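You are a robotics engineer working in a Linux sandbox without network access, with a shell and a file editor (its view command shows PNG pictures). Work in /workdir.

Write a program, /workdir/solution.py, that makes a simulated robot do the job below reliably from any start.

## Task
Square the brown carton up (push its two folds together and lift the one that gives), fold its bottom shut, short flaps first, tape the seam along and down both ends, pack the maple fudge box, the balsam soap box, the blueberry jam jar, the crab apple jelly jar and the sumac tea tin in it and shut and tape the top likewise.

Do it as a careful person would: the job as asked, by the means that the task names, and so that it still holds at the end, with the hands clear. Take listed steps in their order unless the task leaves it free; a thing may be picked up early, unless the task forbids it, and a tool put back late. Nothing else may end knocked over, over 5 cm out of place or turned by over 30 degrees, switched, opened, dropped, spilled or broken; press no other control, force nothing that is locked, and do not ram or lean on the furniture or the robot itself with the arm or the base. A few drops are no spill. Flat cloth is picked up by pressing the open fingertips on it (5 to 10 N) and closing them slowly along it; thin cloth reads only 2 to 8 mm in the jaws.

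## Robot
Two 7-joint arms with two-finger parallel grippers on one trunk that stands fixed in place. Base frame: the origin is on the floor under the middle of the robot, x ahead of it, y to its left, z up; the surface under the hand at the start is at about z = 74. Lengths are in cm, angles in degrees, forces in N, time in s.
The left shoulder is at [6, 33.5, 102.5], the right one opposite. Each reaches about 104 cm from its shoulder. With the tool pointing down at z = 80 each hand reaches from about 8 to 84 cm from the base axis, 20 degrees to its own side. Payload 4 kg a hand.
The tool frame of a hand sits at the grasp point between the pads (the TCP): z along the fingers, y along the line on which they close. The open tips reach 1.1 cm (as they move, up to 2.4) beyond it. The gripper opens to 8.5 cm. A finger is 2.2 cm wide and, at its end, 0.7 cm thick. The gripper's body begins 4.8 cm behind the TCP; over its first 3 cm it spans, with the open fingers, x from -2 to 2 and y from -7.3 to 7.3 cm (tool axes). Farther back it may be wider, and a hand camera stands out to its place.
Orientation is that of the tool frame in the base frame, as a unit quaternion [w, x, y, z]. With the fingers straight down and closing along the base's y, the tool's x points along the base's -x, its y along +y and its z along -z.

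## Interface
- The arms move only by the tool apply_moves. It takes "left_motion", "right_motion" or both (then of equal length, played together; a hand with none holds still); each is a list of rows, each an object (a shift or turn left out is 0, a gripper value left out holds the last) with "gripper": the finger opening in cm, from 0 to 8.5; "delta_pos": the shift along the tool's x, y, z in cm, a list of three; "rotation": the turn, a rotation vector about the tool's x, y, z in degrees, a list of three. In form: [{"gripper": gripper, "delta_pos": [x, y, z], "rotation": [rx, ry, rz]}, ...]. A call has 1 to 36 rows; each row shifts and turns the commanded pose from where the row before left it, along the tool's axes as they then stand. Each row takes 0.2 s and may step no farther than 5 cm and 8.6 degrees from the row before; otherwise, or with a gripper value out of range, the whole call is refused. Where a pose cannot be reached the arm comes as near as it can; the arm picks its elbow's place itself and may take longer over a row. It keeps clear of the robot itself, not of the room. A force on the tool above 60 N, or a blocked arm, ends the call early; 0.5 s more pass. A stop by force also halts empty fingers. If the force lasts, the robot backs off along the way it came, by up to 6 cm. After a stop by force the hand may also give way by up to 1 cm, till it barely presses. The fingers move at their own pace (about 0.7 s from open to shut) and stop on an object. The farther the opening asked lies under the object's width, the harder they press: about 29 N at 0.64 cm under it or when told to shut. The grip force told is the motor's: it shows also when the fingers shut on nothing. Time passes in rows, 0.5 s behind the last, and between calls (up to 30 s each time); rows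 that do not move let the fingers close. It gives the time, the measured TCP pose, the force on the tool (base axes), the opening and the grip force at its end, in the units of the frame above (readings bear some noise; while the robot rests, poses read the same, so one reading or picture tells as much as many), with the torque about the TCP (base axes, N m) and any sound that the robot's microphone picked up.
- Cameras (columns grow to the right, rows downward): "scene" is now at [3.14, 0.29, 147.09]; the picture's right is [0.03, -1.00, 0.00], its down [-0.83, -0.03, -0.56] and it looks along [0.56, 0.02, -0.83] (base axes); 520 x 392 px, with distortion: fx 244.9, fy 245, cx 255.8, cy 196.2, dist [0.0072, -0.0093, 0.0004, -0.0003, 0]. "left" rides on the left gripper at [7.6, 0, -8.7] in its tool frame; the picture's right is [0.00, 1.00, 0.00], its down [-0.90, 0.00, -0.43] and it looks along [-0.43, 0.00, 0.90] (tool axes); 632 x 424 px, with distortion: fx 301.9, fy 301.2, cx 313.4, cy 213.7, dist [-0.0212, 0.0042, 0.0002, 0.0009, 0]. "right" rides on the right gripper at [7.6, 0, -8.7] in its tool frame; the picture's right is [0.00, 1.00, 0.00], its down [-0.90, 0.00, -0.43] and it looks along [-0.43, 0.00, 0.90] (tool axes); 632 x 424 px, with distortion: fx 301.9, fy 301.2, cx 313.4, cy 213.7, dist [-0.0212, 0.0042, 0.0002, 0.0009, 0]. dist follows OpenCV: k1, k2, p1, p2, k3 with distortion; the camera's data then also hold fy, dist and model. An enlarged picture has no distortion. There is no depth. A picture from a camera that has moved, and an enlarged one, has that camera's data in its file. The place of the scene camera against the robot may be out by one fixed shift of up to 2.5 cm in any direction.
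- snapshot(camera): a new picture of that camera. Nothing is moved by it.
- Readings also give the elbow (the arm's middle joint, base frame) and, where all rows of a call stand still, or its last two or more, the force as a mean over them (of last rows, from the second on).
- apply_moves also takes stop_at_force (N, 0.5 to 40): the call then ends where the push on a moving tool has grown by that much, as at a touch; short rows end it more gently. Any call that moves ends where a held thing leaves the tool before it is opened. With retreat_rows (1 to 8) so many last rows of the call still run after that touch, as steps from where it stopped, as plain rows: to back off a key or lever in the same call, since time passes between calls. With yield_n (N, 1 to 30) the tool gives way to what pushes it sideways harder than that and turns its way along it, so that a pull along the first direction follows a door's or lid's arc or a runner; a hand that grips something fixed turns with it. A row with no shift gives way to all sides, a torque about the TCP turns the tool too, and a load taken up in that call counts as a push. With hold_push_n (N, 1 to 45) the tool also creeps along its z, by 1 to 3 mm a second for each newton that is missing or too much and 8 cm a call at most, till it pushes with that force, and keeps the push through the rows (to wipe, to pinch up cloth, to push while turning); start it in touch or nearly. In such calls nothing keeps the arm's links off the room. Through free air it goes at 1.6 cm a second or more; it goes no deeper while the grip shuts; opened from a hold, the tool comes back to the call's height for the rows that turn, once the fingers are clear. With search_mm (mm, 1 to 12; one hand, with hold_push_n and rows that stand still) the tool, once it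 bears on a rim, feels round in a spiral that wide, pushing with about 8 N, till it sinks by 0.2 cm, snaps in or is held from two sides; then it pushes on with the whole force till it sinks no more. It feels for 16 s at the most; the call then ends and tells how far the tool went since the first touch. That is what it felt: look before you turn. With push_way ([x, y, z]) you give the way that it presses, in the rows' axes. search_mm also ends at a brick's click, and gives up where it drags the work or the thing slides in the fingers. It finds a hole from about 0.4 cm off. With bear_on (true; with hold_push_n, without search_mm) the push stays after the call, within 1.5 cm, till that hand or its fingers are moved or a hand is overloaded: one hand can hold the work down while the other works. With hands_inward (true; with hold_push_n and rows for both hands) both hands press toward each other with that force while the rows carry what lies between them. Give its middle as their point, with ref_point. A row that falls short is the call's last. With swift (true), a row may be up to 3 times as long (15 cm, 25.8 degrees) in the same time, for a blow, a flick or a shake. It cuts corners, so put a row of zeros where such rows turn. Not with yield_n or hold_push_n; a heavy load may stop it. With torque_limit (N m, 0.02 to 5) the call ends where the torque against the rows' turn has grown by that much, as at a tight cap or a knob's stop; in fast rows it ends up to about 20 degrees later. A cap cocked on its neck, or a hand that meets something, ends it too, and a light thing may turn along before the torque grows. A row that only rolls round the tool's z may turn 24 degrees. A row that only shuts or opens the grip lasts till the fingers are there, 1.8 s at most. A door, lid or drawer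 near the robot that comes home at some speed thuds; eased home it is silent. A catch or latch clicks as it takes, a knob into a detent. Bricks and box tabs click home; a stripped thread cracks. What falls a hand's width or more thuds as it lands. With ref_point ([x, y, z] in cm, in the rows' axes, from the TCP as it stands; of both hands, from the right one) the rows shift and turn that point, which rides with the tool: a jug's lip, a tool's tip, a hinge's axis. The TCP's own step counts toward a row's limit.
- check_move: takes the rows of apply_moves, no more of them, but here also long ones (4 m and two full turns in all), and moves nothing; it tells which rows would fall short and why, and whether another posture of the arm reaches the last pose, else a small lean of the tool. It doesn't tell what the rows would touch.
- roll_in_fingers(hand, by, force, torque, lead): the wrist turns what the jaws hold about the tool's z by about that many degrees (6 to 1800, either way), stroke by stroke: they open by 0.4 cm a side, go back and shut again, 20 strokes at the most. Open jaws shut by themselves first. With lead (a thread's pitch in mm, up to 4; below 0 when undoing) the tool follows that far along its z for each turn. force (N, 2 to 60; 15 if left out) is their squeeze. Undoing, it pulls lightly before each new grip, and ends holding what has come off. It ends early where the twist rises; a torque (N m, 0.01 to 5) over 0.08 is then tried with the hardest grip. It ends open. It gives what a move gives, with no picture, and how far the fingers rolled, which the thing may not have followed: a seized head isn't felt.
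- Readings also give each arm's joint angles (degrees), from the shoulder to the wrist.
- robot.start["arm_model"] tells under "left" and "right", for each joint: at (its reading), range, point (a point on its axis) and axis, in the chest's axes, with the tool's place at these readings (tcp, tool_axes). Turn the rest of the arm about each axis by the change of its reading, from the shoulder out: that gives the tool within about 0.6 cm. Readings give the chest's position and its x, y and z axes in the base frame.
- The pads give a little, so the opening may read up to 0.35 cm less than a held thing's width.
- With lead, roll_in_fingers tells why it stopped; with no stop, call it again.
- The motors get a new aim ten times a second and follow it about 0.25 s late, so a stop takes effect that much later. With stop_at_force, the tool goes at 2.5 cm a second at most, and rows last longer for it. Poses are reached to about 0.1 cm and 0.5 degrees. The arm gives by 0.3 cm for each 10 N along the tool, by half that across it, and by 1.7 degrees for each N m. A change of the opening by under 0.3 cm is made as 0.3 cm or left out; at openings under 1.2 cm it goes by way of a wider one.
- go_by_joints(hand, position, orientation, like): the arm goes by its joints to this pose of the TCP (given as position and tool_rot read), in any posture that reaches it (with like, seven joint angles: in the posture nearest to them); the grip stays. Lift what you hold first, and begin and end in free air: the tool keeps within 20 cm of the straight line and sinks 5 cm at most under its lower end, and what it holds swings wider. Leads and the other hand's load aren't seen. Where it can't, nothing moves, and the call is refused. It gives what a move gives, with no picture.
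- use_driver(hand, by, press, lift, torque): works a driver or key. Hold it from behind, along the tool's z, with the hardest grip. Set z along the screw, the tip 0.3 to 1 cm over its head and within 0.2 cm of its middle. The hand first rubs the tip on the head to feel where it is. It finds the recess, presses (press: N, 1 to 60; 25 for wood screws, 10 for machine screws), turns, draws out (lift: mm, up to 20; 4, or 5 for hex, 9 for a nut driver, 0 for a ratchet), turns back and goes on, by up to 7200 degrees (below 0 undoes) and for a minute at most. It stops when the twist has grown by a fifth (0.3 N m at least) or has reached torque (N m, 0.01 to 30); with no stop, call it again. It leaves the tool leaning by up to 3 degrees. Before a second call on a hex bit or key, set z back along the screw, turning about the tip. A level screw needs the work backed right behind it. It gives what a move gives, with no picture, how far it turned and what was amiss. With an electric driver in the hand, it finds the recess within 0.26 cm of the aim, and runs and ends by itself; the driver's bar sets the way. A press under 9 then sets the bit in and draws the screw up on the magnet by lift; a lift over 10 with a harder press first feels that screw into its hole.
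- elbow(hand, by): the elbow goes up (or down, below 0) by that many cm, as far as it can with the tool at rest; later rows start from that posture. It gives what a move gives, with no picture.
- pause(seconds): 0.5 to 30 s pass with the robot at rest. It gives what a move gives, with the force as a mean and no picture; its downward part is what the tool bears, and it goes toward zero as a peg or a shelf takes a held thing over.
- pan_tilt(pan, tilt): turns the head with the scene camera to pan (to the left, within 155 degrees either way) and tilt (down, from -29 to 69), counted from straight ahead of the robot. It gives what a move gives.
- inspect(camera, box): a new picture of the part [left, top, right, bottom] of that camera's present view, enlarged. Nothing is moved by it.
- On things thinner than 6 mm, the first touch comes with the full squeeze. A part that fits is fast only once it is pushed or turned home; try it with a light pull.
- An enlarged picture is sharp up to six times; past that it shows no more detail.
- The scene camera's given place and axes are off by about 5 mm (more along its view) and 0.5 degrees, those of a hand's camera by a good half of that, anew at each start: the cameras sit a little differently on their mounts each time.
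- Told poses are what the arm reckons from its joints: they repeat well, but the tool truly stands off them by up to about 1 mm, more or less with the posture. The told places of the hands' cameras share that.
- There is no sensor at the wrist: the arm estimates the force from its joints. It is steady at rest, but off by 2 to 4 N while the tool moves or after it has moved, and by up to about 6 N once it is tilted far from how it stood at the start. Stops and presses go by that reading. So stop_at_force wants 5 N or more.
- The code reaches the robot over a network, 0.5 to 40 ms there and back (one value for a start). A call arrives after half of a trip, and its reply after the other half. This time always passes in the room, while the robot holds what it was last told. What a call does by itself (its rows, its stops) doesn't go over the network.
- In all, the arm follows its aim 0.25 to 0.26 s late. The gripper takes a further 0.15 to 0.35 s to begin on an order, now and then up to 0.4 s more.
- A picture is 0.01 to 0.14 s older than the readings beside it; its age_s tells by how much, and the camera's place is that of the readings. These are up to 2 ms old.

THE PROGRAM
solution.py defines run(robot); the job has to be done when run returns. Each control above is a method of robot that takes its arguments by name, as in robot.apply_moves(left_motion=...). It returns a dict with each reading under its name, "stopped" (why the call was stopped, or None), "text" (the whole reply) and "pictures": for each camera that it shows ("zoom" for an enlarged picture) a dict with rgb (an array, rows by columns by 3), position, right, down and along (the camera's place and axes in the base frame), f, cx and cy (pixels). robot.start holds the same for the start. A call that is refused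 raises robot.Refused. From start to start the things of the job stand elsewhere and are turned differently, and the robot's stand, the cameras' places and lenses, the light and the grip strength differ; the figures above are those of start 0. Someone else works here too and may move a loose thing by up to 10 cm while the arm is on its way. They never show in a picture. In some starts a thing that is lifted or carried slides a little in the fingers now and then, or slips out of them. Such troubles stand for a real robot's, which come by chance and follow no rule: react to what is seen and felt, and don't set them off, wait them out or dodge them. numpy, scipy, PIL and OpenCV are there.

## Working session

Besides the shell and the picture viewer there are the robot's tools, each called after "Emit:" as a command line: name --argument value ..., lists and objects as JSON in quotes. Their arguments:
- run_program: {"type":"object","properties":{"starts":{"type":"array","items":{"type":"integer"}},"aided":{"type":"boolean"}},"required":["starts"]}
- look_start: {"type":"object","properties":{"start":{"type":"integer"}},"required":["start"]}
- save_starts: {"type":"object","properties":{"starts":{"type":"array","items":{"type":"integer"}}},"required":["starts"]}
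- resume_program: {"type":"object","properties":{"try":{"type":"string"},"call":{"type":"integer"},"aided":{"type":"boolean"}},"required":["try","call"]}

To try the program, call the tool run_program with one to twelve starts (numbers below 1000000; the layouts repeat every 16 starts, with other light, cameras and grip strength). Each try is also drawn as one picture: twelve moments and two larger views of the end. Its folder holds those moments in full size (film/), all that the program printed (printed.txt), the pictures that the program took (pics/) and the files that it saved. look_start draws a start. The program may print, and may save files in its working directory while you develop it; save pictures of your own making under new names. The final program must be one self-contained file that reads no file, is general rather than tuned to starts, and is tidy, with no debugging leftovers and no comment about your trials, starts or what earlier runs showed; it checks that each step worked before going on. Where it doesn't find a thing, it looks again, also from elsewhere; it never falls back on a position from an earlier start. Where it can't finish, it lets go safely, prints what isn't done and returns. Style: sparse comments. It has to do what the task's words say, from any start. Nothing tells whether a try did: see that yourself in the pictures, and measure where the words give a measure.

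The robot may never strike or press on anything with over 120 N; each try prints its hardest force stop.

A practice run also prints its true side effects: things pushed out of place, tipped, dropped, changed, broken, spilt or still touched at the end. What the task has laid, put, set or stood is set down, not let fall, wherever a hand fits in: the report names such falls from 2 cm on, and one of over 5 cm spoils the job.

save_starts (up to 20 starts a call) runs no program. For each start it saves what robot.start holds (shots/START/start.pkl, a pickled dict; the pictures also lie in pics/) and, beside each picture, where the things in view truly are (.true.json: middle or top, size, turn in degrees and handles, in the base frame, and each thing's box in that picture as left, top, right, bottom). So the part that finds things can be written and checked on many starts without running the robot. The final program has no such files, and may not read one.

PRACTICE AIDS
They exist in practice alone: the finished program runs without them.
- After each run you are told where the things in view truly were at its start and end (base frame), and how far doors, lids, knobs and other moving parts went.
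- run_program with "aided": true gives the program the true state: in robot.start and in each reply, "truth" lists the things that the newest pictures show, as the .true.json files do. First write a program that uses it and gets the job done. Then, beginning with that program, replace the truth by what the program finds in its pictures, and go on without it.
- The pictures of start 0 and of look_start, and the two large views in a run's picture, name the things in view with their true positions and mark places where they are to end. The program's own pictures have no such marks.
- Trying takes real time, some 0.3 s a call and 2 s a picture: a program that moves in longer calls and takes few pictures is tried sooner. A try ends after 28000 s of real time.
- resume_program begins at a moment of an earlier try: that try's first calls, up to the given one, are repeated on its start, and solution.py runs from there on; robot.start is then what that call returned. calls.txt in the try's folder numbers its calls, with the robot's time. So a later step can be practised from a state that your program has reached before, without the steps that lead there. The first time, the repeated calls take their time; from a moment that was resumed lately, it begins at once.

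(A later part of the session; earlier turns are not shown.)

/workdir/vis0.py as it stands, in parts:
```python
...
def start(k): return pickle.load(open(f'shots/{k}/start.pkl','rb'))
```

```bash
cd /workdir && sed -n 495,880p src/d_job.py
```

```text
    # Folding the flaps

    def take_by_flap(self, after):
        """The right hand pinches a long flap and draws the carton to its working place."""
        hands, box = self.hands, self.find_carton()
        goal = Spot(at_height(self.work.c, box.c[2]), self.work.yaw)
        if box.near(goal, 1.2, 2.5):
            goal = box
        options = []
        for side in (1, -1):
            spots = [box.toward(goal, t) for t in np.linspace(0, 1, 9)]
            drag = [(spot.at(0, -8.67, 4.9), leaning(side * spot.s, 0)) for spot in spots]
            options.append({'right': [shifted(drag[0], UP * 7.5)] + drag + [shifted(drag[-1], UP * 7)] + after(goal)})
        path = self.best(options)['right']
        hands.travel('right', path, gap=6)
        self.expect(hands.move(right=path[1], step=1.5, stop_at_force=8), 'a hand came down on the flap', Miss)
        hands.grip(right=0)
        self.expect(0.15 < hands.gap('right') < 0.8, 'the right hand missed the flap', Miss)
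        self.expect(hands.move(right=path[2:10], step=2, turn=5, laden=True), 'the flap slipped', Miss)
        self.box = goal
        self.expect(self.find_carton().near(goal, 1.5, 4), 'the carton has moved', Miss)
        return self.box

    def let_flap_go(self):
        self.hands.grip(right=2.5)
        self.hands.go(right=shifted(self.hands.aim['right'], UP * 7), step=2.5)

    def shut(self):
        """Short flaps first. Ends with the left hand holding both long flaps down at the near end."""
        hands = self.hands

        def on_edge(box, angle, lift=0.0):
            """Pressing on the flap's edge folds it without pushing the light carton away."""
            along, n = flap_axes(-box.l, angle)
            R, reach = leaning(-box.l, 25), FLAP - np.interp(angle, [15, 45], [0.35, 0.1])
            if angle <= 55:
                return box.at(3, -8.67, lift) + along * reach - R[:, 2] * tip_reach(6), R
            return touching(box.at(3, -8.67, lift) + along * 6.8 + n * CARD / 2, n, R, 6)

        def right_flap(box):
            return [on_edge(box, 0, 2.5)] + [on_edge(box, a) for a in (0, 25, 50, 70, 90)]

        hands.park(*HANDS)
        box = self.retry(lambda: self.take_by_flap(right_flap))

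        def short_flap(end):
            R, poses = leaning(-box.s, 10 + 10 * end), []
            for angle in np.linspace(-15, 135 if self.packed and end < 0 else 138, 11):
                along, n = flap_axes(end * box.s, angle)
                poses.append(touching(box.at(end * LONG / 2, 2.2, -0.4) + along * 6.8 + n * CARD, n, R, 0))
            high = box.c[2] + FLAP + 4
            return [(at_height(poses[0][0], high), R)] + poses + [(at_height(poses[-1][0], high), R)]

        def on_tips(lift):
            return touching(box.at(0, 4.5, lift - 0.3), UP, leaning(box.l, 0), 8.5)

        def astride(angle, lift=0.0):
            along, n = flap_axes(box.l, angle)
            p = box.at(-8.5, 8.67 - 3.5, lift) + along * np.interp(angle, [30, 90], [6.8, 5.17]) + n * CARD / 2
            return touching(p, UP, leaning(-box.s, 30), 7)

        far, near = short_flap(1), short_flap(-1)
        passing = (box.at(0, 4.5, FLAP + 4), leaning(-box.s, 10))
        left_flap = [astride(-12, 4.5)] + [astride(a) for a in range(-12, 91, 6)]
        hands.travel('left', far + near + [on_tips(12), on_tips(0), on_tips(12)] + left_flap
                     + self.aside(box, astride(90)), gap=0)
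        hands.go(left=far[1:-1], step=2, rest=2)
        hands.go(left=[far[-1], passing, near[0]])
        hands.go(left=near[1:-1], step=2, rest=2)
        hands.go(left=[near[-1], on_tips(12)])
        hands.go(left=on_tips(5), grip={'left': 8.5}, rest=3)
        hands.go(left=on_tips(0), step=1.2)

        self.let_flap_go()
        hands.go(right=on_edge(box, 0, 2.5), grip={'right': 6})
        hands.go(right=[on_edge(box, a) for a in range(0, 51, 5)], step=0.7)
        hands.go(left=[on_tips(12), left_flap[0]], grip={'left': 7})
        hands.go(right=[on_edge(box, a) for a in range(60, 91, 10)], step=1)
        level = hands.bear('right', 18) - on_edge(box, 90)[0][2]
        self.expect(abs(level) < 0.8, 'the right long flap is not down')
        hands.go(left=left_flap[1:], step=1.2)
        level = hands.bear('left', 20) - astride(90)[0][2]
        self.expect(abs(level) < 0.8, 'the left long flap is not down')
        hands.lift_off('right')
        hands.go(right=shifted(hands.aim['right'], UP * 5 - box.l * 8))
        self.block(box, HALF_LONG, HALF_WIDE, box.c[2] + 0.3)

    def aside(self, box, pose):
        """From astride the seam to the left long flap, out of the tape gun's way."""
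        press = touching(box.at(0, 6.8, CARD / 2), UP, leaning(box.l, 26), 5)
        return [shifted(pose, UP * 4), (pose[0] + UP * 5 + box.l * 9, between(pose, press, 0.5)[1]),
                shifted(press, UP * 4 + box.l * 3), shifted(press, UP * 0.4)]

    # Taping

    def gun_pose(self, origin, axes):
        return origin + axes @ GUN_GRASP, axes @ leaning(X, 0)

    def roller_at(self, p, n, way, pitch, cant=0):
        """The roller touches p on a face with the normal n and rolls along way; pitch 0 is nose straight in."""
        axes = np.column_stack([-n, -way, np.cross(n, way)]) @ rot(X, cant) @ rot(UP, -pitch)
        return self.gun_pose(p + n * 1.2 - axes @ GUN_ROLLER, axes)

    def on_far(self, box, depth, below, pitch, cant):
        return self.roller_at(box.at(HALF_LONG - depth, 0, CARD / 2 - below), box.s, UP, pitch, cant)

    def behind(self, box, cant):
        """The room between the right wrist and the leaflet while the tape is set on the far wall."""
        p, R = self.on_far(box, -1.2, TAIL, -88, cant)
        return self.hands.from_blocks(p - R[:, 2] * 31, 'leaflet') - 5

    def cant(self, box):
        """Steering the roller a little lifts the wrist away from the leaflet."""
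        return next((cant for cant in range(0, 16, 2) if self.behind(box, cant) > 1.5), 16)

    def raising(self, gun, turn, end):
        """The grip cannot bear the gun lying flat, so it is tipped up with its nose on the table."""
        ring = A([[cosd(a), sind(a), 0] for a in range(0, 360, 15)])
        hull = np.vstack([GUN_ROLLER + 1.2 * ring - 2.5 * UP, at_height(GUN_HUB, -2.5) + 5.35 * ring,
                          [[5, -2.4, -2.8], [5, 3.2, -2.8], [21.5, -3.6, -2.8], [22.5, -2, -2.8]]])
        start, poses = gun.at(GUN_GRASP[0]), []
        for t in np.linspace(0, 1, 9):
            axes = rot(UP, gun.yaw + turn * t) @ rot([1, 0.5, 0], 62 * t)
            origin = start + (end - start) * t - axes @ GUN_GRASP
            poses.append(self.gun_pose(at_height(origin, TABLE - (hull @ axes.T)[:, 2].min()), axes))
        return poses

    def gun_ways(self, gun, box):
        """Ways to take the gun up to the far end of the seam, to lay the tape and to come back."""
        top = box.at(z=CARD / 2)
        far, near, s = top + box.s * HALF_LONG, top - box.s * HALF_LONG, box.s
        ready = self.on_far(box, -1.4, -2, -88, self.cant(box))
        seam = [self.on_far(box, 1, TAIL, -88, self.cant(box)), self.roller_at(far, UP, -s, -20),
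                self.roller_at(near, UP, -s, -30), self.roller_at(near - s * 1.6 - UP * TAIL, -s, -UP, 12),
                self.roller_at(near - s * 4 + UP * 5, -s, -UP, 45)]
        for turn in (-30, -50, -70):
            for back in (0, 10):
                grasp = gun.at(GUN_GRASP[0])
                end = A([min(grasp[0], 48) - back * 0.5, np.clip(grasp[1], -60, -50), 0])
                tip = self.raising(gun, turn - gun.yaw + 5, end)
                hang = shifted(tip[-1], UP * 5)
                beside = self.roller_at(top - box.l * 17 - s * 2 + UP * 2, UP, -s, 0)
                beside = beside[0], rot(UP, -25) @ beside[1]
                there = [hang, beside]
                yield {'right': [shifted(tip[0], UP * 20)] + tip + there + [ready] + seam + (tip + there)[::-1],
                       'tip': tip, 'there': there}

    def watch_gun(self):
        slip = self.eyes.gun_in_hand()
        if slip is not None:
            self.slip = slip - self.as_taken
        return slip is not None and np.all(np.abs(self.slip) < [3, 1, 3, 20])

    def carry_gun(self, poses, step=0.8, turn=4):
        """Moves the gun as if it sat in the fingers just as it was taken."""
        def made_up_for(pose):
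            axes = pose[1] @ leaning(X, 0).T
            hub, axes = pose[0] + axes @ (GUN_HUB - GUN_GRASP), axes @ rot(Y, -self.slip[3])
            return self.gun_pose(hub - axes @ (GUN_HUB + self.slip[:3]), axes)

        if not self.hands.move(right=[made_up_for(pose) for pose in poses], step=step, turn=turn, laden=True):
            self.expect(self.hands.holds('right'), 'the tape gun slipped out', Miss)
            raise Trouble('the tape gun is held up: %s' % (self.hands.now['stopped'] or 'out of reach'))

    def sliding(self, turn):
        """The way home along the table. A gun that stands on its edge is held by its roll and tipped over there."""
        gun, middle, side = self.gun, A([8.5, 0, 0]), np.sign(self.gun.tipped)
        grasp, foot = A([12, 0, 5.7]) if side else GUN_GRASP, A([0, 2.8 * side, -2.6])
        for t in np.linspace(0, 1, 13):
            axes = rot(UP, gun.yaw + turn * max(0, 1.5 * t - 0.5))
            p = gun.at(*middle) + (self.gun_home.at(*middle) - gun.at(*middle)) * min(1, 1.5 * t)
            yield p + axes @ (grasp - middle), axes
        for tilt in (rot(X, -side * a) for a in range(15, 46, 15) if side):
            yield p + axes @ (foot + tilt @ (grasp - foot) - middle), axes @ tilt

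    def swivelling(self, turn):
        """Lifted by its handle's end, the gun swivels down in the fingers and can be laid on its other side."""
        gun, home, reach = self.gun, self.gun_home, 28.4
        end, hanging = gun.at(-4.3), home.at(4, 0, reach - 0.5)
        yield end, rot(UP, gun.yaw)
        for t in np.linspace(0, 1, 7):
            p = at_height(end + (hanging - end) * t, hanging[2])
            yield p, rot(UP, gun.yaw + turn * t) @ rot(Y, -30 * t)
        for a in range(90, -1, -10):
            p = home.at(reach * (1 - cosd(a)) - 4.3, 0, reach * sind(a) + 3.6 * cosd(a) - 2.6)
            yield p, rot(UP, gun.yaw + turn) @ rot(Y, a / 3)

    def bring_gun_home(self):
        hands, options = self.hands, []
        route, reversed_by = (self.swivelling, 180) if self.gun.tipped == 180 else (self.sliding, 0)
        turn = wrap(self.gun_home.yaw - self.gun.yaw + reversed_by)
        for by in (turn, turn - 360 * np.sign(turn)):
            for side in (1, -1):
                way = [(p, axes @ leaning(side * X, 0)) for p, axes in route(by)]
                if hands.room_at(way[0]) > 0:
                    options.append({'right': [shifted(way[0], UP * 18)] + way, 'cost': abs(by) / 90 - side})
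        if not options:
            return self.draw_gun_clear()
        path = self.best(options)['right']
        hands.travel('right', path, gap=8.5)
        if hands.move(right=path[1], step=1.5, stop_at_force=12):
            hands.grip(right=1.5)
            if hands.holds('right') and hands.move(right=path[2:], step=1.5, turn=6, laden=True):
                self.gun = self.gun_home
            hands.grip(right=8.5)

    def draw_gun_clear(self):
        """Where the hand has no room at the handle, the gun is drawn away by its hub."""
        hub = self.gun.at(GUN_HUB[0], GUN_HUB[1] * cosd(self.gun.tipped), 3)

        def merit(way):
            room = np.minimum(8, self.hands.from_blocks(hub + np.outer([4, 8, 12], way)))
            return room.sum() + way @ unit(self.gun_home.c - hub)

        way = max((frame(yaw)[0] for yaw in range(-150, -29, 15)), key=merit)
        self.hands.drag('right', touching(hub, UP, leaning(way, 25), 0), 0, way * 12)

    def tidy_gun(self):
        """Sees to it that the gun lies flat in its place, also after it has slipped."""
        for _ in range(8):
            self.hands.withdraw('right')
            gun = self.gun = self.eyes.gun_as_it_lies(self.gun)
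            home = self.gun_home = self.gun_home or gun
            if not gun.tipped and norm(gun.c - home.c) < 2.5 and abs(wrap(gun.yaw - home.yaw)) < 12:
                return
            self.bring_gun_home()
        raise Trouble('the tape gun is not back in its place')

    def take_gun(self):
        hands, before = self.hands, self.gun
        hands.travel('right', self.best(list(self.gun_ways(before, self.box)))['right'], gap=6.5)
        self.gun = self.eyes.gun(before) or before
        self.expect(self.gun is not before and self.gun.near(before, 3, 10), 'the tape gun has moved', Miss)
        plan = min(self.gun_ways(self.gun, self.box),
                   key=lambda way: hands.arm['right'].follow(way['right'], hands.joints('right')[None])[0])
        hands.go(right=shifted(plan['tip'][0], UP * 7))
        self.expect(hands.move(right=plan['tip'][0], step=1.5, stop_at_force=12), 'a hand came down on the gun', Miss)
        hands.grip(right=0)
        self.as_taken, self.slip = self.eyes.gun_in_hand(), np.zeros(4)
        taken = 1.7 < hands.gap('right') < 2.6 and self.as_taken is not None and norm(self.as_taken[:3]) < 1.2
        self.expect(taken, 'the right hand missed the tape gun', Miss)
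        self.gun_home, self.gun_back = self.gun_home or self.gun, plan['there'][:1] + plan['tip'][::-1]
        self.beside = plan['there'][1]
        self.carry_gun(plan['tip'][1:], 2, 8)
        self.carry_gun(plan['there'], 3, 8)

    def put_gun_back(self):
        self.watch_gun()
        self.carry_gun(self.gun_back[:1], 3, 8)
        self.watch_gun()
        self.carry_gun(self.gun_back[1:], 2, 8)

    def feel_wall(self, pose_at, twist):
        """Brings the roller to a wall until the gun twists that much; tells how far in from its expected place."""
        hands, across = self.hands, self.box.l
        free = hands.torque('right') @ across
        for depth in np.arange(-1.0, 1.9, 0.3):
            self.carry_gun([pose_at(depth)], 3)
            grown = (hands.torque('right') @ across - free) / twist
            if grown > 1:
                return depth - min(0.35 * (grown - 1), 0.3)
        return 1.0

    def lay_tape(self, firmer):
        """Up the far wall, along the seam and down the near wall. True if the tape was heard to run all the way."""
        hands, box = self.hands, self.box
        s, top, cant = box.s, box.at(z=CARD / 2), self.cant(box)
        far, near = top + s * HALF_LONG, top - s * HALF_LONG

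        def runs(poses, step):
            hands.heard = ''
            self.carry_gun(poses, step)
            return 'rip' in hands.heard

        def on_far(depth, below=TAIL):
            return self.on_far(box, depth, below, -88, cant)

        def on_top(along, pitch, depth=0.65):
            return self.roller_at(top + s * along - UP * (depth + firmer), UP, -s, pitch)

        def on_near(depth, below=1.5, pitch=12):
            return self.roller_at(near + s * depth - UP * below, -s, -UP, pitch)

        self.carry_gun([on_far(-1.4, -2)], 3, 8)
        self.watch_gun()
        self.carry_gun([on_far(-1.3)], 2)
        wall = self.feel_wall(on_far, -0.35)
        # The fingers give under the roller's push, so the push has to deepen on the way.
        deep = wall + firmer
        up = [on_far(deep + 1.1), on_far(deep + 1.35, TAIL - 1), self.on_far(box, deep + 2, 0, -84, cant / 2)]
        if not runs(up, 0.7):
            self.carry_gun([on_far(-1.4, -2), self.beside], 3, 8)
            return False
        corner = far - s * (wall - 0.1)
        self.carry_gun([self.roller_at(corner - n * (1.7 - 1.05 * t), n, way, -84 + 63 * t, cant * (1 - t) / 2)
                        for t in np.linspace(0, 1, 7)[1:] for way, n in [flap_axes(s, 90 * t)]])
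        self.watch_gun()
        along = runs([on_top(3, -20)], 0.8)
        if abs(box.local(hands.pose('left')[0])[1]) < 5.5:
            aside = self.aside(box, hands.pose('left'))
            hands.lift_off('left', 4)
            hands.go(left=aside[1:], grip={'left': 5})
            hands.bear('left', 22)
        self.watch_gun()
        end = -HALF_LONG - wall + 0.1
        along &= runs([on_top(-5, -22), on_top(end, -28), on_top(end - 1, -30, 0.5)], 0.8)
        self.carry_gun([on_near(-wall - 1.6, -0.6, 50), on_near(-wall - 1.6, -0.6)], 0.8, 6)
        self.watch_gun()
        self.carry_gun([on_near(-wall - 1.5)])
        deep = self.feel_wall(lambda depth: on_near(depth - wall), 0.22) - wall + firmer
        down = runs([on_near(deep + 0.4), on_near(deep + 0.75, TAIL)], 0.5)
        # Drawing the gun away parts the tape.
        self.carry_gun([on_near(deep - 1.5, TAIL, 20), on_near(deep - 2.5, 1, 35), on_near(deep - 3, -5, 45)], 1.5, 6)
        self.carry_gun([self.beside], 3, 8)
        return along and down

    def tape(self):
        hands, heard, seen, passes = self.hands, False, False, 0
        self.gun_home = None
        for _ in range(7):
            try:
                self.take_gun()
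                while not heard and passes < 3 and self.watch_gun():
                    heard = self.lay_tape(0.15 * passes)
                    passes += 1
                self.put_gun_back()
            except Miss as miss:
                print('Once more: %s.' % miss)
            hands.grip(right=5)
            self.gun_back = None
            self.tidy_gun()
            if heard or passes == 3:
                seen = self.eyes.taped(self.box)
                if seen or passes == 3:
                    break
                print('Once more: the tape does not show all the way.')
                heard = False
        hands.lift_off('left', 4)
        hands.go(left=shifted(hands.aim['left'], self.box.l * 8 + UP * 4))
        hands.park('left')
        self.expect(heard or seen, 'the tape does not take')

    def let_go(self):
        """Puts the tape gun down if it is held, and takes the hands away."""
        hands = self.hands
        try:
            if self.gun_back and hands.holds('right'):
                hands.settle('right')
                hands.move(right=shifted(hands.aim['right'], UP * 10), step=1, laden=True)
                self.carry_gun([self.beside], 2)
                self.put_gun_back()
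                hands.grip(right=5)
            hands.back_off(*HANDS)
        except (Trouble, hands.robot.Refused) as trouble:
            print('The hands stay where they are: %s.' % trouble)

    def steps(self):
        return [('finding the things', self.survey), ('making room', self.make_room),
                ('squaring the carton up', self.square), ('folding the first short flap', self.lock),
                ('standing the carton up', self.stand_up), ('shutting the bottom', self.shut),
                ('taping the bottom', self.tape), ('turning the carton over', self.turn_over),
                ('packing', self.pack), ('shutting the top', self.shut), ('taping the top', self.tape)]


def run(robot):
    job = Job(robot)
    steps = job.steps()
    for i, (name, step) in enumerate(steps):
        try:
            step()
        except Exception as trouble:
            print('Stopped while %s: %s.' % (name, trouble))
            print('Not done: %s.' % ', '.join(name for name, _ in steps[i:]))
            job.let_go()
            return
    print('The carton is packed and taped.')
```

```bash
cd /workdir && cat src/b_hands.py && sed -n 150,240p src/a_kin.py
```

```text
# Balls round a hand: x, y, z in tool axes and the radius.
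HAND_BALLS = A([[0, 0, 0.5, 2], [0, 4, -0.3, 1.9], [0, -4, -0.3, 1.9], [0, 4.6, -5, 2.9], [0, -4.6, -5, 2.9],
                [0, 0, -11, 4.2], [8.2, 0, -9.8, 2.6], [4.5, 2, -15, 3.6], [4.5, -2, -15, 3.6],
                [-4.4, 0, -10, 2.3], [0, 0, -19, 4.5], [0, 0, -25, 4.7]])
BALL_RADII = np.r_[HAND_BALLS[:, 3], 5, 4.7, 4.7, 4.7, 6, 5, 5]
POSTS = (((6, 33.5), 107, 6), ((6, -33.5), 107, 6), ((0, 0), 150, 5))


class Hands:
    """Moves the hands through poses (position, axes) in the base frame, round the blocks that stand in the room."""

    def __init__(self, robot):
        self.robot = robot
        self.now = robot.start
        self.arm = {h: Arm(robot.start, h) for h in HANDS}
        self.aim = {h: self.pose(h) for h in HANDS}
        self.blocks = {}
        self.heard = ''
        self.random = np.random.default_rng(0)

    def pose(self, hand):
        w, x, y, z = self.now[hand + '_tool_rot']
        return A(self.now[hand + '_position']), Rot.from_quat([x, y, z, w]).as_matrix()

    def force(self, hand):
        return A(self.now[hand + '_force'])

    def torque(self, hand):
        return A(self.now[hand + '_torque'])

    def gap(self, hand):
        return self.now[hand + '_finger_gap']

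    def holds(self, hand):
        return self.now[hand + '_grip_force'] > 4 and self.gap(hand) > 0.15

    def joints(self, hand):
        return np.radians(self.now[hand + '_joint angles'])

    def take(self, reply):
        self.now = reply
        self.heard += str(reply.get('heard') or '')

    def settle(self, *hands):
        self.aim.update({h: self.pose(h) for h in hands})

    def paced(self, paths):
        """Splits the rows in which a joint would turn too fast to keep up."""
        q, out = {h: self.joints(h)[None] for h in paths}, {h: paths[h][:1] for h in paths}
        for i in range(1, max(map(len, paths.values()))):
            q, before = {h: self.arm[h].solve(paths[h][i], q[h], 6)[0] for h in paths}, q
            n = min(4, 1 + int(max(np.abs(q[h] - before[h]).max() for h in paths) / np.radians(9)))
            for h in paths:
                out[h] += [between(paths[h][i - 1], paths[h][i], (k + 1) / n) for k in range(n)]
        return out

    def move(self, step=3.5, turn=8.0, grip=None, rest=0, laden=False, **options):
        """left and right are a pose or equally long lists of poses. False if the move was cut short."""
        paths = {h: options.pop(h) for h in HANDS if h in options}
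        paths = {h: [p] if isinstance(p, tuple) else list(p) for h, p in paths.items()}
        grip = grip or {}
        dense = {h: [self.aim[h]] for h in HANDS if h in paths or h in grip}
        for i in range(max(map(len, paths.values()), default=0)):
            legs = {h: (dense[h][-1], paths[h][i] if h in paths else dense[h][-1]) for h in dense}
            n = max(steps(a, b, step, turn) for a, b in legs.values())
            for h, (a, b) in legs.items():
                dense[h] += [between(a, b, (k + 1) / n) for k in range(n)]
        todo = {h: poses[1:] + poses[-1:] * rest for h, poses in (self.paced(dense) if laden else dense).items()}
        first = next(iter(todo))
        false_alarms = 0
        while todo[first]:
            rows = {}
            for h in todo:
                poses = [self.aim[h]] + todo[h][:36]
                rows[h + '_motion'] = [{'delta_pos': (a[1].T @ (b[0] - a[0])).tolist(),
                                        'rotation': np.degrees(rotvec(a[1].T @ b[1])).tolist()}
                                       for a, b in zip(poses, poses[1:])]
                if h in grip:
                    rows[h + '_motion'][0]['gripper'] = float(grip[h])
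            self.take(self.robot.apply_moves(**rows, **options))
            stopped = self.now['stopped']
            if not stopped and not any('out of reach' in key for key in self.now):
                self.aim.update({h: todo[h][:36][-1] for h in todo})
                todo = {h: todo[h][36:] for h in todo}
                continue
            self.settle(*(HANDS if stopped else todo))
            false_alarms += 1
            if 'left the tool' not in (stopped or '') or false_alarms > 4 \
                    or laden and any(h + ' hand' in stopped for h in todo):
                return False
            # Letting go of what a hand only pressed on counts as losing it: carry on from the row reached.
            row = int(re.search(r'row (\d+)', stopped + ' row 1').group(1)) - 1
            todo = {h: todo[h][min(row, len(todo[h]) - 1):] for h in todo}
            n = max(steps(self.aim[h], todo[h][0], step, turn) for h in todo)
            todo = {h: [between(self.aim[h], todo[h][0], k / n) for k in range(1, n)] + todo[h] for h in todo}
        return True

    def go(self, **how):
        if not self.move(**how):
            raise Trouble('a move was cut short: %s' % (self.now['stopped'] or 'out of reach'))

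    def grip(self, **gaps):
        self.move(grip=gaps, rest=1)

    def bear(self, hand, newtons):
        """Presses straight down and keeps pressing. Gives the height of the TCP."""
        way = self.aim[hand][1].T @ -UP
        self.move(**{hand: self.aim[hand]}, rest=5, hold_push_n=newtons, bear_on=True, push_way=way.tolist())
        self.settle(hand)
        return self.pose(hand)[0][2]

    def lift_off(self, hand, by=2.5):
        self.go(**{hand: shifted(self.pose(hand), UP * by)}, step=0.8)
        self.settle(hand)

    def drag(self, hand, pose, gap, by):
        """Presses the fingertips on a light thing and draws it along the table."""
        self.travel(hand, [shifted(pose, UP * 12), pose, shifted(pose, by)], gap)
        if self.move(**{hand: shifted(pose, UP * 0.4)}, step=2, stop_at_force=12):
            self.bear(hand, 10)
            self.move(**{hand: shifted(self.aim[hand], by)}, step=0.5, hold_push_n=10,
                      push_way=(pose[1].T @ -UP).tolist())
        self.lift_off(hand, 4)

    def feel_down(self, hand, way):
        """Follows the way down until what the hand holds rests on something; a touch has to repeat to count."""
        touched = np.inf
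        while True:
            rest = [pose for pose in way[:-1] if pose[0][2] < self.aim[hand][0][2] - 0.1] + way[-1:]
            through = self.move(**{hand: rest}, step=1.2, stop_at_force=7, laden=True)
            height = self.pose(hand)[0][2] - way[-1][0][2]
            if through or not self.holds(hand) or not 1.3 < height < touched - 0.8:
                return height
            touched = height

    def withdraw(self, hand):
        self.settle(hand)
        if self.gap(hand) < 1:
            self.grip(**{hand: 2.5})
        p, R = self.aim[hand]
        if p[2] < 102:
            back = p - R[:, 2] * 4
            self.move(**{hand: [(back, R), (at_height(back, min(104, p[2] + 12)), R)]}, step=2)
            self.settle(hand)

    def back_off(self, *hands):
        for hand in hands:
            self.withdraw(hand)
        self.park(*hands)

    def balls(self, hand, q):
        p, R, points, _ = self.arm[hand].forward(q)
        shoulder, elbow, wrist = points[:, 1], points[:, 3], points[:, 5]
        links = [wrist + (elbow - wrist) * t for t in (0, 0.25, 0.5, 0.75, 1)]
        links += [elbow + (shoulder - elbow) * t for t in (0.25, 0.5)]
        hand_balls = p[:, None] + HAND_BALLS[:, :3] @ R.transpose(0, 2, 1)
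        return np.concatenate([hand_balls, np.stack(links, axis=1)], axis=1)

    def from_blocks(self, p, only=None):
        gaps = [np.full(np.shape(p)[:-1], 99.0)]
        for centre, axes, half in (block for name, block in self.blocks.items() if only in (None, name)):
            out = np.abs((p - centre) @ axes) - half
            gaps.append(norm(np.maximum(out, 0)) + np.minimum(out.max(axis=-1), 0))
        return np.min(gaps, axis=0)

    def room_at(self, pose):
        return (self.from_blocks(pose[0] + HAND_BALLS[:, :3] @ pose[1].T) - HAND_BALLS[:, 3]).min()

    def clearance(self, hand, q):
        balls = self.balls(hand, q)
        gaps = [balls[..., 2] - TABLE - 6.5, self.from_blocks(balls)]
        for foot, top, radius in POSTS:
            gap = np.hypot(norm(balls[..., :2] - foot), np.maximum(balls[..., 2] - top, 0)) - radius
            gap[:, -2:] = 99
            gaps.append(gap)
        other = HANDS[1 - HANDS.index(hand)]
        others = self.balls(other, self.joints(other)[None])[0]
        gaps.append((norm(balls[:, :, None] - others) - BALL_RADII).min(axis=-1))
        return (np.min(gaps, axis=0) - BALL_RADII).min(axis=-1)

    def rate(self, hand, poses):
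        """The postures at the first pose from which all the poses can be reached, and their costs, best first."""
        arm, now = self.arm[hand], self.joints(hand)[None]
        near, ok = arm.solve(poses[0], now, 30)
        q = np.vstack([near[ok], arm.postures(poses[0])])
        if not len(q):
            return q, np.empty(0)
        cost = arm.follow(poses, q) + 0.06 * np.abs(q - now).sum(axis=1)
        order = np.argsort(cost)[:np.isfinite(cost).sum()]
        return q[order], cost[order]

    def cost(self, hand, poses):
        return min(self.rate(hand, poses)[1], default=np.inf)

    def route(self, hand, goal, direct):
        """Postures to go through by the joints, or None."""
        arm, start = self.arm[hand], self.joints(hand)
        at_start, at_goal = self.clearance(hand, A([start, goal]))
        t = np.linspace(0, 1, 25)

        def free(a, b, at_a, at_b):
            a, b = np.broadcast_arrays(np.atleast_2d(a), np.atleast_2d(b))
            q = a[:, None] + (b - a)[:, None] * t[:, None]
            wanted = np.minimum(3, np.minimum(at_a - 0.4 + 6 * t, at_b - 0.4 + 6 * (1 - t)))
            return (self.clearance(hand, q.reshape(-1, 7)).reshape(len(q), -1) >= wanted).all(axis=1)

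        if direct and free(start, goal, at_start, at_goal)[0]:
            return [goal]
        for spread in (0.15, 0.3, 0.5, 0.8):
            vias = start + (goal - start) * self.random.uniform(0, 1, (120, 1))
            vias = np.clip(vias + self.random.normal(0, spread, vias.shape), arm.low + 0.1, arm.high - 0.1)
            vias = vias[self.clearance(hand, vias) > 4]
            if len(vias):
                vias = vias[free(start, vias, at_start, 9)]
            if len(vias):
                vias = vias[free(vias, goal, 9, at_goal)]
            if len(vias):
                return [vias[np.argmin(norm(vias - start) + norm(vias - goal))], goal]
        return None

    def swing(self, hand, q, pose=None):
        p, R = pose or (part[0] for part in self.arm[hand].forward(q[None])[:2])
        x, y, z, w = Rot.from_matrix(R).as_quat().tolist()
        self.take(self.robot.go_by_joints(hand=hand, position=p.tolist(), orientation=[w, x, y, z],
                                          like=np.degrees(q).tolist()))
        self.settle(hand)
        if self.now['stopped']:
            raise Trouble('the %s arm met something on its way' % hand)

    def straight(self, hand, poses, strain):
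        """A clear way in straight lines to the first pose that strains the arm little more, or None."""
        arm, start, goal = self.arm[hand], self.aim[hand], poses[0]
        for level in (0, 100, 106):
            vias = [(at_height(p, max(level, p[2])), R) for p, R in (between(start, goal, t) for t in (0.15, 0.85))]
            way = densify([start] + vias * (level > 0) + [goal], 4.5, 8.4)
            q = [self.joints(hand)[None]]
            for pose in way[1:]:
                step, ok = arm.solve(pose, q[-1], 6)
                if not ok[0]:
                    break
                q.append(step)
            else:
                q = np.vstack(q)
                room, row = self.clearance(hand, q), np.arange(len(q))
                wanted = np.minimum(3, np.minimum(room[0] + row / 2, room[-1] + row[::-1] / 2) - 0.7)
                if (room >= wanted).all() and arm.strain(q[1:]).max() < max(3, arm.strain(q[:1])[0]) \
                        and arm.follow(poses, q[-1:])[0] < strain + 0.5:
                    return way[1:]
        return None

    def travel(self, hand, poses, gap=None):
        """Takes an empty hand to the first pose, in a posture from which it can go on through the others."""
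        if gap is not None and abs(gap - self.gap(hand)) > 0.3:
            self.grip(**{hand: gap})
        goals, costs = self.rate(hand, poses)
        way = len(goals) and self.straight(hand, poses, costs[0])
        if way and self.move(**{hand: way}, step=4.6, turn=8.5):
            return
        if way and self.now['stopped']:
            raise Trouble('the %s arm met something on its way' % hand)
        for attempt, goal in enumerate(np.repeat(goals[:4], 2, axis=0)):
            route = self.route(hand, goal, direct=attempt % 2 == 0)
            try:
                for i, b in enumerate(route or []):
                    a = self.joints(hand)
                    n = max(1, int(np.ceil(np.max(np.abs(b - a) / np.radians([50] * 4 + [70, 60, 200])))))
                    for k in range(1, n + 1):
                        self.swing(hand, a + (b - a) * k / n, poses[0] if (i, k) == (len(route) - 1, n) else None)
            except self.robot.Refused:
                continue
            if route:
                return
        raise Trouble('the %s hand finds no way to its work' % hand)

    def park(self, *hands):
        for hand in hands:
            p = A([34, SIDE[hand] * 45, 103.0])
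            if norm(self.pose(hand)[0] - p) > 2:
                x = self.aim[hand][1][:, 0]
                self.travel(hand, [(p, leaning(unit(at_height(x, 0) - 0.3 * X), 0))])
class Arm:
    """Kinematics of one arm in the base frame, for many postures (rows of q, in radians) at once."""

    def __init__(self, start, hand):
        model = start['arm_model'][hand]
        chest, axes = A(start['chest position']), A(start['chest axes']).T
        self.side = SIDE[hand]
        self.at = np.radians(model['at'])
        self.low, self.high = np.radians(model['range']).T
        self.point = A(model['point']) @ axes.T + chest
        self.axis = unit(model['axis']) @ axes.T
        self.tcp = axes @ model['tcp'] + chest
        self.axes = axes @ A(model['tool_axes']).T
        self.cross = [np.cross(np.eye(3), a) for a in self.axis]

    def forward(self, q):
        R, t = np.tile(np.eye(3), (len(q), 1, 1)), np.zeros((len(q), 3))
        points, axes = np.empty((2, len(q), 7, 3))
        for i, angle in enumerate((q - self.at).T[:, :, None, None]):
            points[:, i], axes[:, i] = R @ self.point[i] + t, R @ self.axis[i]
            K = self.cross[i]
            R = R @ (np.eye(3) + np.sin(angle) * K + (1 - np.cos(angle)) * (K @ K))
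            t = points[:, i] - R @ self.point[i]
        return R @ self.tcp + t, R @ self.axes, points, axes

    def solve(self, pose, q, rounds):
        for _ in range(rounds):
            p, R, points, axes = self.forward(q)
            miss = np.hstack([(pose[0] - p) / 30, rotvec(pose[1] @ R.transpose(0, 2, 1))])
            size = norm(miss)
            if size.max() < 4e-3:
                break
            J = np.concatenate([np.cross(axes, p[:, None] - points) / 30, axes], axis=2)
            miss *= np.minimum(1, 0.5 / (size + 1e-9))[:, None]
            gain = np.linalg.solve(J.transpose(0, 2, 1) @ J + 2e-3 * np.eye(6), miss[..., None])
            q = np.clip(q + (J @ gain)[..., 0], self.low, self.high)
        return q, size < 1e-2

    def strain(self, q):
        """Grows near the joints' ends, the table, the robot's middle and a stretched wrist."""
        _, _, points, _ = self.forward(q)
        room = np.degrees(np.minimum(q - self.low, self.high - q))
        elbow, wrist = points[:, 3], points[:, 5]
        cost = 4 * np.sum(np.maximum(0, 1 - room / [25, 25, 25, 15, 25, 20, 25]) ** 2, axis=1)
        cost += 6 * np.maximum(0, 1 - room.min(axis=1) / 5)
        cost += (np.maximum(0, 112 - elbow[:, 2]) / 12) ** 2
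        cost += (np.maximum(0, 34 - self.side * elbow[:, 1]) / 14) ** 2
        cost += (np.maximum(0, 22 - norm(wrist[:, :2])) / 5) ** 2
        cost += np.maximum(0, 1 - np.abs(np.degrees(q[:, 5])) / 20) ** 2 * 2
        return cost + 0.05 * (q[:, 2] ** 2 + q[:, 4] ** 2) + 0.5 * (q[:, 1] < 0)

    def follow(self, poses, q):
        """The worst strain on the way through the poses, for each first posture."""
        worst = np.zeros(len(q))
        live = np.arange(len(q))
        for pose in densify(poses, 3, 7):
            q, ok = self.solve(pose, q, 6)
            worst[live[~ok]] = np.inf
            q, live = q[ok], live[ok]
            if not len(q):
                break
            worst[live] = np.maximum(worst[live], self.strain(q))
        return worst

    def postures(self, pose):
        seeds = [[q1, 40, q3, 80, q5, q6, 0] for q1 in (-70, -35, 0, 35, 70) for q3 in (-70, -35, 0, 35, 70)
                 for q5, q6 in ((0, 70), (80, 60), (-80, 60), (0, -50), (80, -60), (-80, -60))]
        q = np.radians(seeds)
        _, R, _, axes = self.forward(q)
        spin = np.arctan2(np.sum(np.cross(R[..., 0], pose[1][:, 0]) * axes[:, 6], axis=1), R[..., 0] @ pose[1][:, 0])
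        q[:, 6] = np.clip(spin, self.low[6], self.high[6])
        q, ok = self.solve(pose, q, 30)
        q = q[ok]
        return q[np.unique(np.round(q / 0.3), axis=0, return_index=True)[1]]
```

```bash
cd /workdir && cat b.py x_res.py mock.py mall.sh | cut -c1-200; ls runs/073_start121; sed -n 178,190p runs/073_start121/calls.txt | cut -c1-400
```

```text
#!/usr/bin/env python3
"""b.py [final] [eyes=dev|real] [from=RUN:STEP] [last=N] [snap=1,2] [box=l,t,r,b] [x=extra.py]"""
import sys,glob,pickle,base64,ast
o=dict(a.split('=') if '=' in a else (a,1) for a in sys.argv[1:])
rd=lambda f:open('src/'+f).read()
if 'final' in o: s=rd('a_kin.py')+rd('b_hands.py')+rd('c_eyes.py')+rd('d_job.py')
else:
    e=rd('dev_eyes.py') if o.get('eyes','real')=='dev' else rd('c_eyes.py')+rd('dev_check.py')
    s=rd('a_kin.py')+rd('b_hands.py')+e+rd('d_job.py')+rd('dev_run.py')
    if 'x' in o: s+=open(o['x']).read()
    state,first=None,0
    if 'from' in o:
        run,first=o['from'].split(':'); first=int(first); d=sorted(glob.glob(f'runs/{run}*'))[-1]
        raw=open(f'{d}/state{first}.pkl','rb').read(); state=base64.b64encode(raw).decode()
        print('resume',d,'call',pickle.loads(raw)['calls'])
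    ints=lambda k:[int(x) for x in o[k].split(',')] if k in o else []
    s+=f"\n\nSTATE={state!r}\nFIRST,LAST={first},{int(o.get('last',99))}\nSNAP={ints('snap')}\nTRUTH={ints('truth')}\nBOX={ints('box')}\n"
ast.parse(s); open('solution.py','w').write(s)


def recover(job):
    hands = job.hands
    hands.settle(*HANDS)
    if ZERO:
        job.eyes.shift = {k: np.zeros(3) for k in job.eyes.shift}
    job.gun_home = job.gun
    log('HOME', job.gun.c.round(1), round(job.gun.yaw))
    seen = job.eyes.gun_as_it_lies

    def lies(prior):
        g = seen(prior)
        log('LIES', g.c.round(1), round(g.yaw), g.tipped)
        print('lies', g.c.round(1), round(g.yaw), g.tipped)
        hands.robot.snapshot(camera='scene')
        return g
    job.eyes.gun_as_it_lies = lies
    try:
        job.tidy_gun()
    finally:
        del job.eyes.gun_as_it_lies


ZERO = False
_steps = Job.steps
Job.steps = lambda self: [('recover', lambda: recover(self))] * 11
import sys,time,copy,vis0,traceback
src=''.join(open('src/'+f).read() for f in ('a_kin.py','b_hands.py','c_eyes.py','d_job.py'))
exec(compile(src,'all.py','exec')); open('all.py','w').write(src)
EDGE=[32.5,18,32.5,18,23,33,27.5,23,18,18,32.5,22.5,22.5,18,18,28]
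FOOT={0:(84.4,-18.5,-1),2:(83,-11,-2),5:(77,-10.6,-8),6:(74.8,-16.6,8),10:(84,-27.5,-2),15:(76.5,-1.5,6)}
import json,os
LAY=json.load(open('layouts.json')) if os.path.exists('layouts.json') else {}
class Refused(Exception): pass
class Mock:
    Refused=Refused
    def __init__(s,k):
        s.k=k; s.start=vis0.start(k); s.arm={h:Arm(s.start,h) for h in HANDS}
        s.q={h:np.radians([s.start[h+'_joint angles']]) for h in HANDS}
        s.cmd={h:tuple(x[0] for x in s.arm[h].forward(s.q[h])[:2]) for h in HANDS}
        s.gap={h:8.5 for h in HANDS}; s.calls=0; s.shut={h:0 for h in HANDS}; s.rows=0; s.swings=0; s.log={}; s.worst={}; s.stage=''; s.job=None
    def reply(s,**kw):
        r={'stopped':None,'heard':'rip snap',**kw}
        for h in HANDS:
            x,y,z,w=Rot.from_matrix(s.cmd[h][1]).as_quat()
            r.update({h+'_position':s.cmd[h][0].tolist(),h+'_tool_rot':[w,x,y,z],h+'_force':[0,0,0],h+'_torque':[0,0,0],h+'_finger_gap':s.gap[h]+0.2,h+'_grip_force':20*s.shut[h],h+'_joint angles':np.d
        s.calls+=1
        return r
    def note(s,key,v):
        d=s.log.setdefault(s.stage,{}); d[key]=min(d.get(key,99),v)
    def watch(s):
        H=s.job.hands; B={h:H.balls(h,s.q[h])[0] for h in HANDS}
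        G=norm(B['left'][:,None]-B['right'])-BALL_RADII-BALL_RADII[:,None]
        s.note('hands',min(G[:10].min(),G[:,:10].min())); G[:10]=99; G[:,:10]=99; s.note('arms',G.min())
        if G.min()<s.log[s.stage].get('arms',99)+1e-9: s.worst[s.stage]=(np.unravel_index(G.argmin(),G.shape),[f.lineno for f in traceback.extract_stack() if f.name in ('shut','tape','lock','square','
        for h in HANDS:
            b=B[h]
            s.note('post',min((np.hypot(norm(b[:-2,:2]-f),np.maximum(b[:-2,2]-t,0))-r-BALL_RADII[:-2]).min() for f,t,r in POSTS))
            s.note('low',(b[5:,2]-BALL_RADII[5:]).min()-74)
            s.note('room',np.degrees(np.minimum(s.q[h]-s.arm[h].low,s.arm[h].high-s.q[h])).min())
            rm=np.degrees(np.minimum(s.q[h]-s.arm[h].low,s.arm[h].high-s.q[h]))[0]
            if rm.min()<=s.log[s.stage]['room']: s.worst[s.stage+'room']=(h,int(rm.argmin())+1,s.cmd[h][0].round().tolist(),s.cmd[h][1][:,2].round(1).tolist(),[f.name for f in traceback.extract_stack(
            s.note('-strain',-s.arm[h].strain(s.q[h])[0])
            if 'leaflet' in H.blocks:
                c,ax,hf=H.blocks['leaflet']; s.note('leaf',(norm(np.maximum(np.abs((b-c)@ax)-hf,0))-BALL_RADII).min())
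    def apply_moves(s,left_motion=None,right_motion=None,**kw):
        M={h:m for h,m in (('left',left_motion),('right',right_motion)) if m}
        n=len(next(iter(M.values()))); assert n<=36
        for i in range(n):
            for h,m in M.items():
                r=m[i]; p,R=s.cmd[h]
                assert norm(A(r['delta_pos']))<=5 and norm(A(r['rotation']))<=8.6
                s.cmd[h]=p+R@r['delta_pos'],R@Rot.from_rotvec(np.radians(r['rotation'])).as_matrix()
                if 'gripper' in r: s.shut[h]=r['gripper']<s.gap[h]
                s.gap[h]=r.get('gripper',s.gap[h])
                s.q[h],ok=s.arm[h].solve(s.cmd[h],s.q[h],12)
                if not ok[0]:
                    print('   SHORT',s.stage,h,s.cmd[h][0].round(1),s.cmd[h][1][:,2].round(2),np.degrees(s.q[h][0]).round())
                    return s.reply(**{h+' hand out of reach':1})
            s.rows+=1
            if i%2==0 or i==n-1: s.watch()
        return s.reply()
    def go_by_joints(s,hand,position,orientation,like):
        w,x,y,z=orientation; s.cmd[hand]=A(position),Rot.from_quat([x,y,z,w]).as_matrix()
        s.q[hand],ok=s.arm[hand].solve(s.cmd[hand],np.radians([like]),20); assert ok[0]
        s.swings+=1
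        return s.reply()
class Eyes(Eyes):
    def __init__(s,robot,hands):
        super().__init__(robot,hands); s.k=robot.k; T=s.T=vis0.truth(s.k); s.T.update(LAY.get(str(s.k),{}))
        c=T['brown carton']; y0=c['yaw']+90
        front=Spot(at_height(c['centre'],TABLE),y0); s.F=Spot(front.at(l=-8.5),y0)
        if 'red tape gun' in T: g=Spot(at_height(T['red tape gun']['centre'],GUN_LEVEL),T['red tape gun']['yaw'])
        else: g=Spot(at_height(front.c+[3,-42,0],GUN_LEVEL),y0+5)
        s.G=Spot(g.at(-8.5,-2.0),g.yaw)
    def face(s,p): pass
    def from_hand(s,h): pass
    def sure(s,f,l=0): return f[0] if f else s.F
    def flat_from_above(s,depth=0): return s.F
    def leaflet(s):
        T=s.T
        if 'carton leaflet' in T: L=Spot(at_height(T['carton leaflet']['centre'],TABLE),T['carton leaflet']['yaw']+90); return Spot(L.at(-9.65),L.yaw)
        return Spot([*FOOT[s.k][:2],TABLE],FOOT[s.k][2])
    def borders(s,th): return Spot([EDGE[s.k],0,TABLE],0),Spot([0,LEFT[s.k],TABLE],-90)
    def goods(s,g): return g if g is not GOODS else {n:Spot(at_height(s.T[n]['centre'],TABLE),s.T[n]['yaw']) for n in GOODS}
    def good(s,n,g): return g[n]
    def flat(s,p): return p
    def gun(s,p): return p
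    def gun_from_above(s): return s.G
    def gun_as_it_lies(s,spot):
        for aside in (0,-8,8):
            p = np.clip(spot.at(5) - X * 6, [34, -60, 102], [54, -32, 102]) + Y * aside
            s.hands.travel('right', [(p, leaning(X, -20))], gap=8.5)
        return spot
    def carton(s,p,*a,**k): return p,1
    def taped(s,box):
        peek = box.at(HALF_LONG + 3, 0, 3.5), leaning(box.s, 0)
        s.hands.travel('right', [shifted(peek, UP * 5), peek], gap=8.5); s.hands.go(right=peek); s.hands.back_off('right'); return True
    def gun_in_hand(s): return np.zeros(4)
    def between_fingers(s,*a): pass
    def in_carton(s,*a): pass
def fit(*a,**k): return None
LEFT=[47,36,58,58,42,52,58,52,42,52,42,58,42,42,42,45]
class MJ(Job):
    def expect(s,ok,t,k=Trouble):
        if 'reach' in t or 'free place' in t or 'tape does' in t or 'packed' in t: Job.expect(s,ok,t)
    def shift_flat(s,by): s.eyes.F=Spot(s.flat.at(l=by),s.flat.yaw); s.moved.append('flat+%.1f'%by); Job.shift_flat(s,by)
    def feel_wall(s,pose_at,sign): s.hands.go(right=pose_at(0)); return 0
    def set_aside(s,n):
        a=s.goods[n].c; Job.set_aside(s,n); s.moved.append('%s%s>%s'%(n[:4],a[:2].round().astype(int).tolist(),s.goods[n].c[:2].round().astype(int).tolist()))
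_b0=Job.best
def why(H,hand,poses):
    for n in range(1,len(poses)+1):
        if not len(H.rate(hand,poses[:n])[0]):
            return '%s pose %d/%d %s z%s x%s alone:%d'%(hand,n,len(poses),poses[n-1][0].round(1),poses[n-1][1][:,2].round(2),poses[n-1][1][:,0].round(2),len(H.rate(hand,poses[n-1:n])[0]))
    return hand+' reachable; cost %.1f'%H.cost(hand,poses)
def best(s,options):
    try: return Job.best(s,options)
    except Trouble:
        for o in options[:6]: print('      ',*[why(s.hands,h,o[h]) for h in HANDS if h in o])
        raise
MJ.best=best
_travel=Hands.travel
def travel(s,hand,poses,gap=None):
    try: return _travel(s,hand,poses,gap)
    except Trouble:
        print('      ',why(s,hand,poses),'clear',s.clearance(hand,s.rate(hand,poses)[0][:4]).round(1) if len(s.rate(hand,poses)[0]) else '',s.clearance(hand,s.joints(hand)[None])); raise
Hands.travel=travel
if __name__=='__main__':
  for k in map(int,sys.argv[1:]):
    r=Mock(k); j=r.job=MJ(r); j.moved=[]; t0=time.time(); res='ok'
    for name,step in j.steps():
        r.stage=name
        try: step()
        except Trouble as t: res='FAIL %s: %s'%(name,t); break
    print(k,res,'work',j.work.c[:2].round(1),round(j.work.yaw),'cant',[(j.cant(b),round(float(j.behind(b,j.cant(b))),1)) for z in (ON_FLAPS,ON_BOTTOM) for b in [Spot(at_height(j.work.c,z),j.work.yaw)]
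    lim={'hands':-2.5,'arms':1,'post':3,'low':6,'-strain':-99,'room':5,'leaf':2}
    for st,d in r.log.items():
        bad={a:round(float(v),1) for a,v in d.items() if v<lim[a]}
        if bad: print('    ',st,bad,r.worst[st+'room'] if 'room' in bad else '',*([[int(i) for i in r.worst[st][0]],r.worst[st][1],r.worst[st][2]] if 'arms' in bad and os.environ.get('V') else []))
(python3 mock.py 0 1 2 3 4 5 6 7 > /tmp/a.txt & python3 mock.py 8 9 10 11 12 13 14 15 > /tmp/b.txt; wait; cat /tmp/a.txt /tmp/b.txt)
calls.txt
film
film.png
pics
printed.txt
solution.py
178 402.9 s apply_moves
179 404.5 s apply_moves
180 405.8 s apply_moves
181 409.2 s apply_moves
182 410.9 s apply_moves
183 410.9 s snapshot
184 417.1 s apply_moves
185 422.0 s apply_moves
186 422.8 s apply_moves
187 427.5 s apply_moves
188 427.5 s snapshot
189 432.0 s apply_moves
190 432.1 s snapshot
```

```bash
cd /workdir && cp solution.py final_070.py && cat > solution.py <<'E'
def run(robot):
    print(robot.start['text'][:3000])
    print({k: v for k, v in robot.start.items() if 'reach' in k})
    print(robot.start['arm_model']['right']['range'])
E
```

```text
(no output)
```

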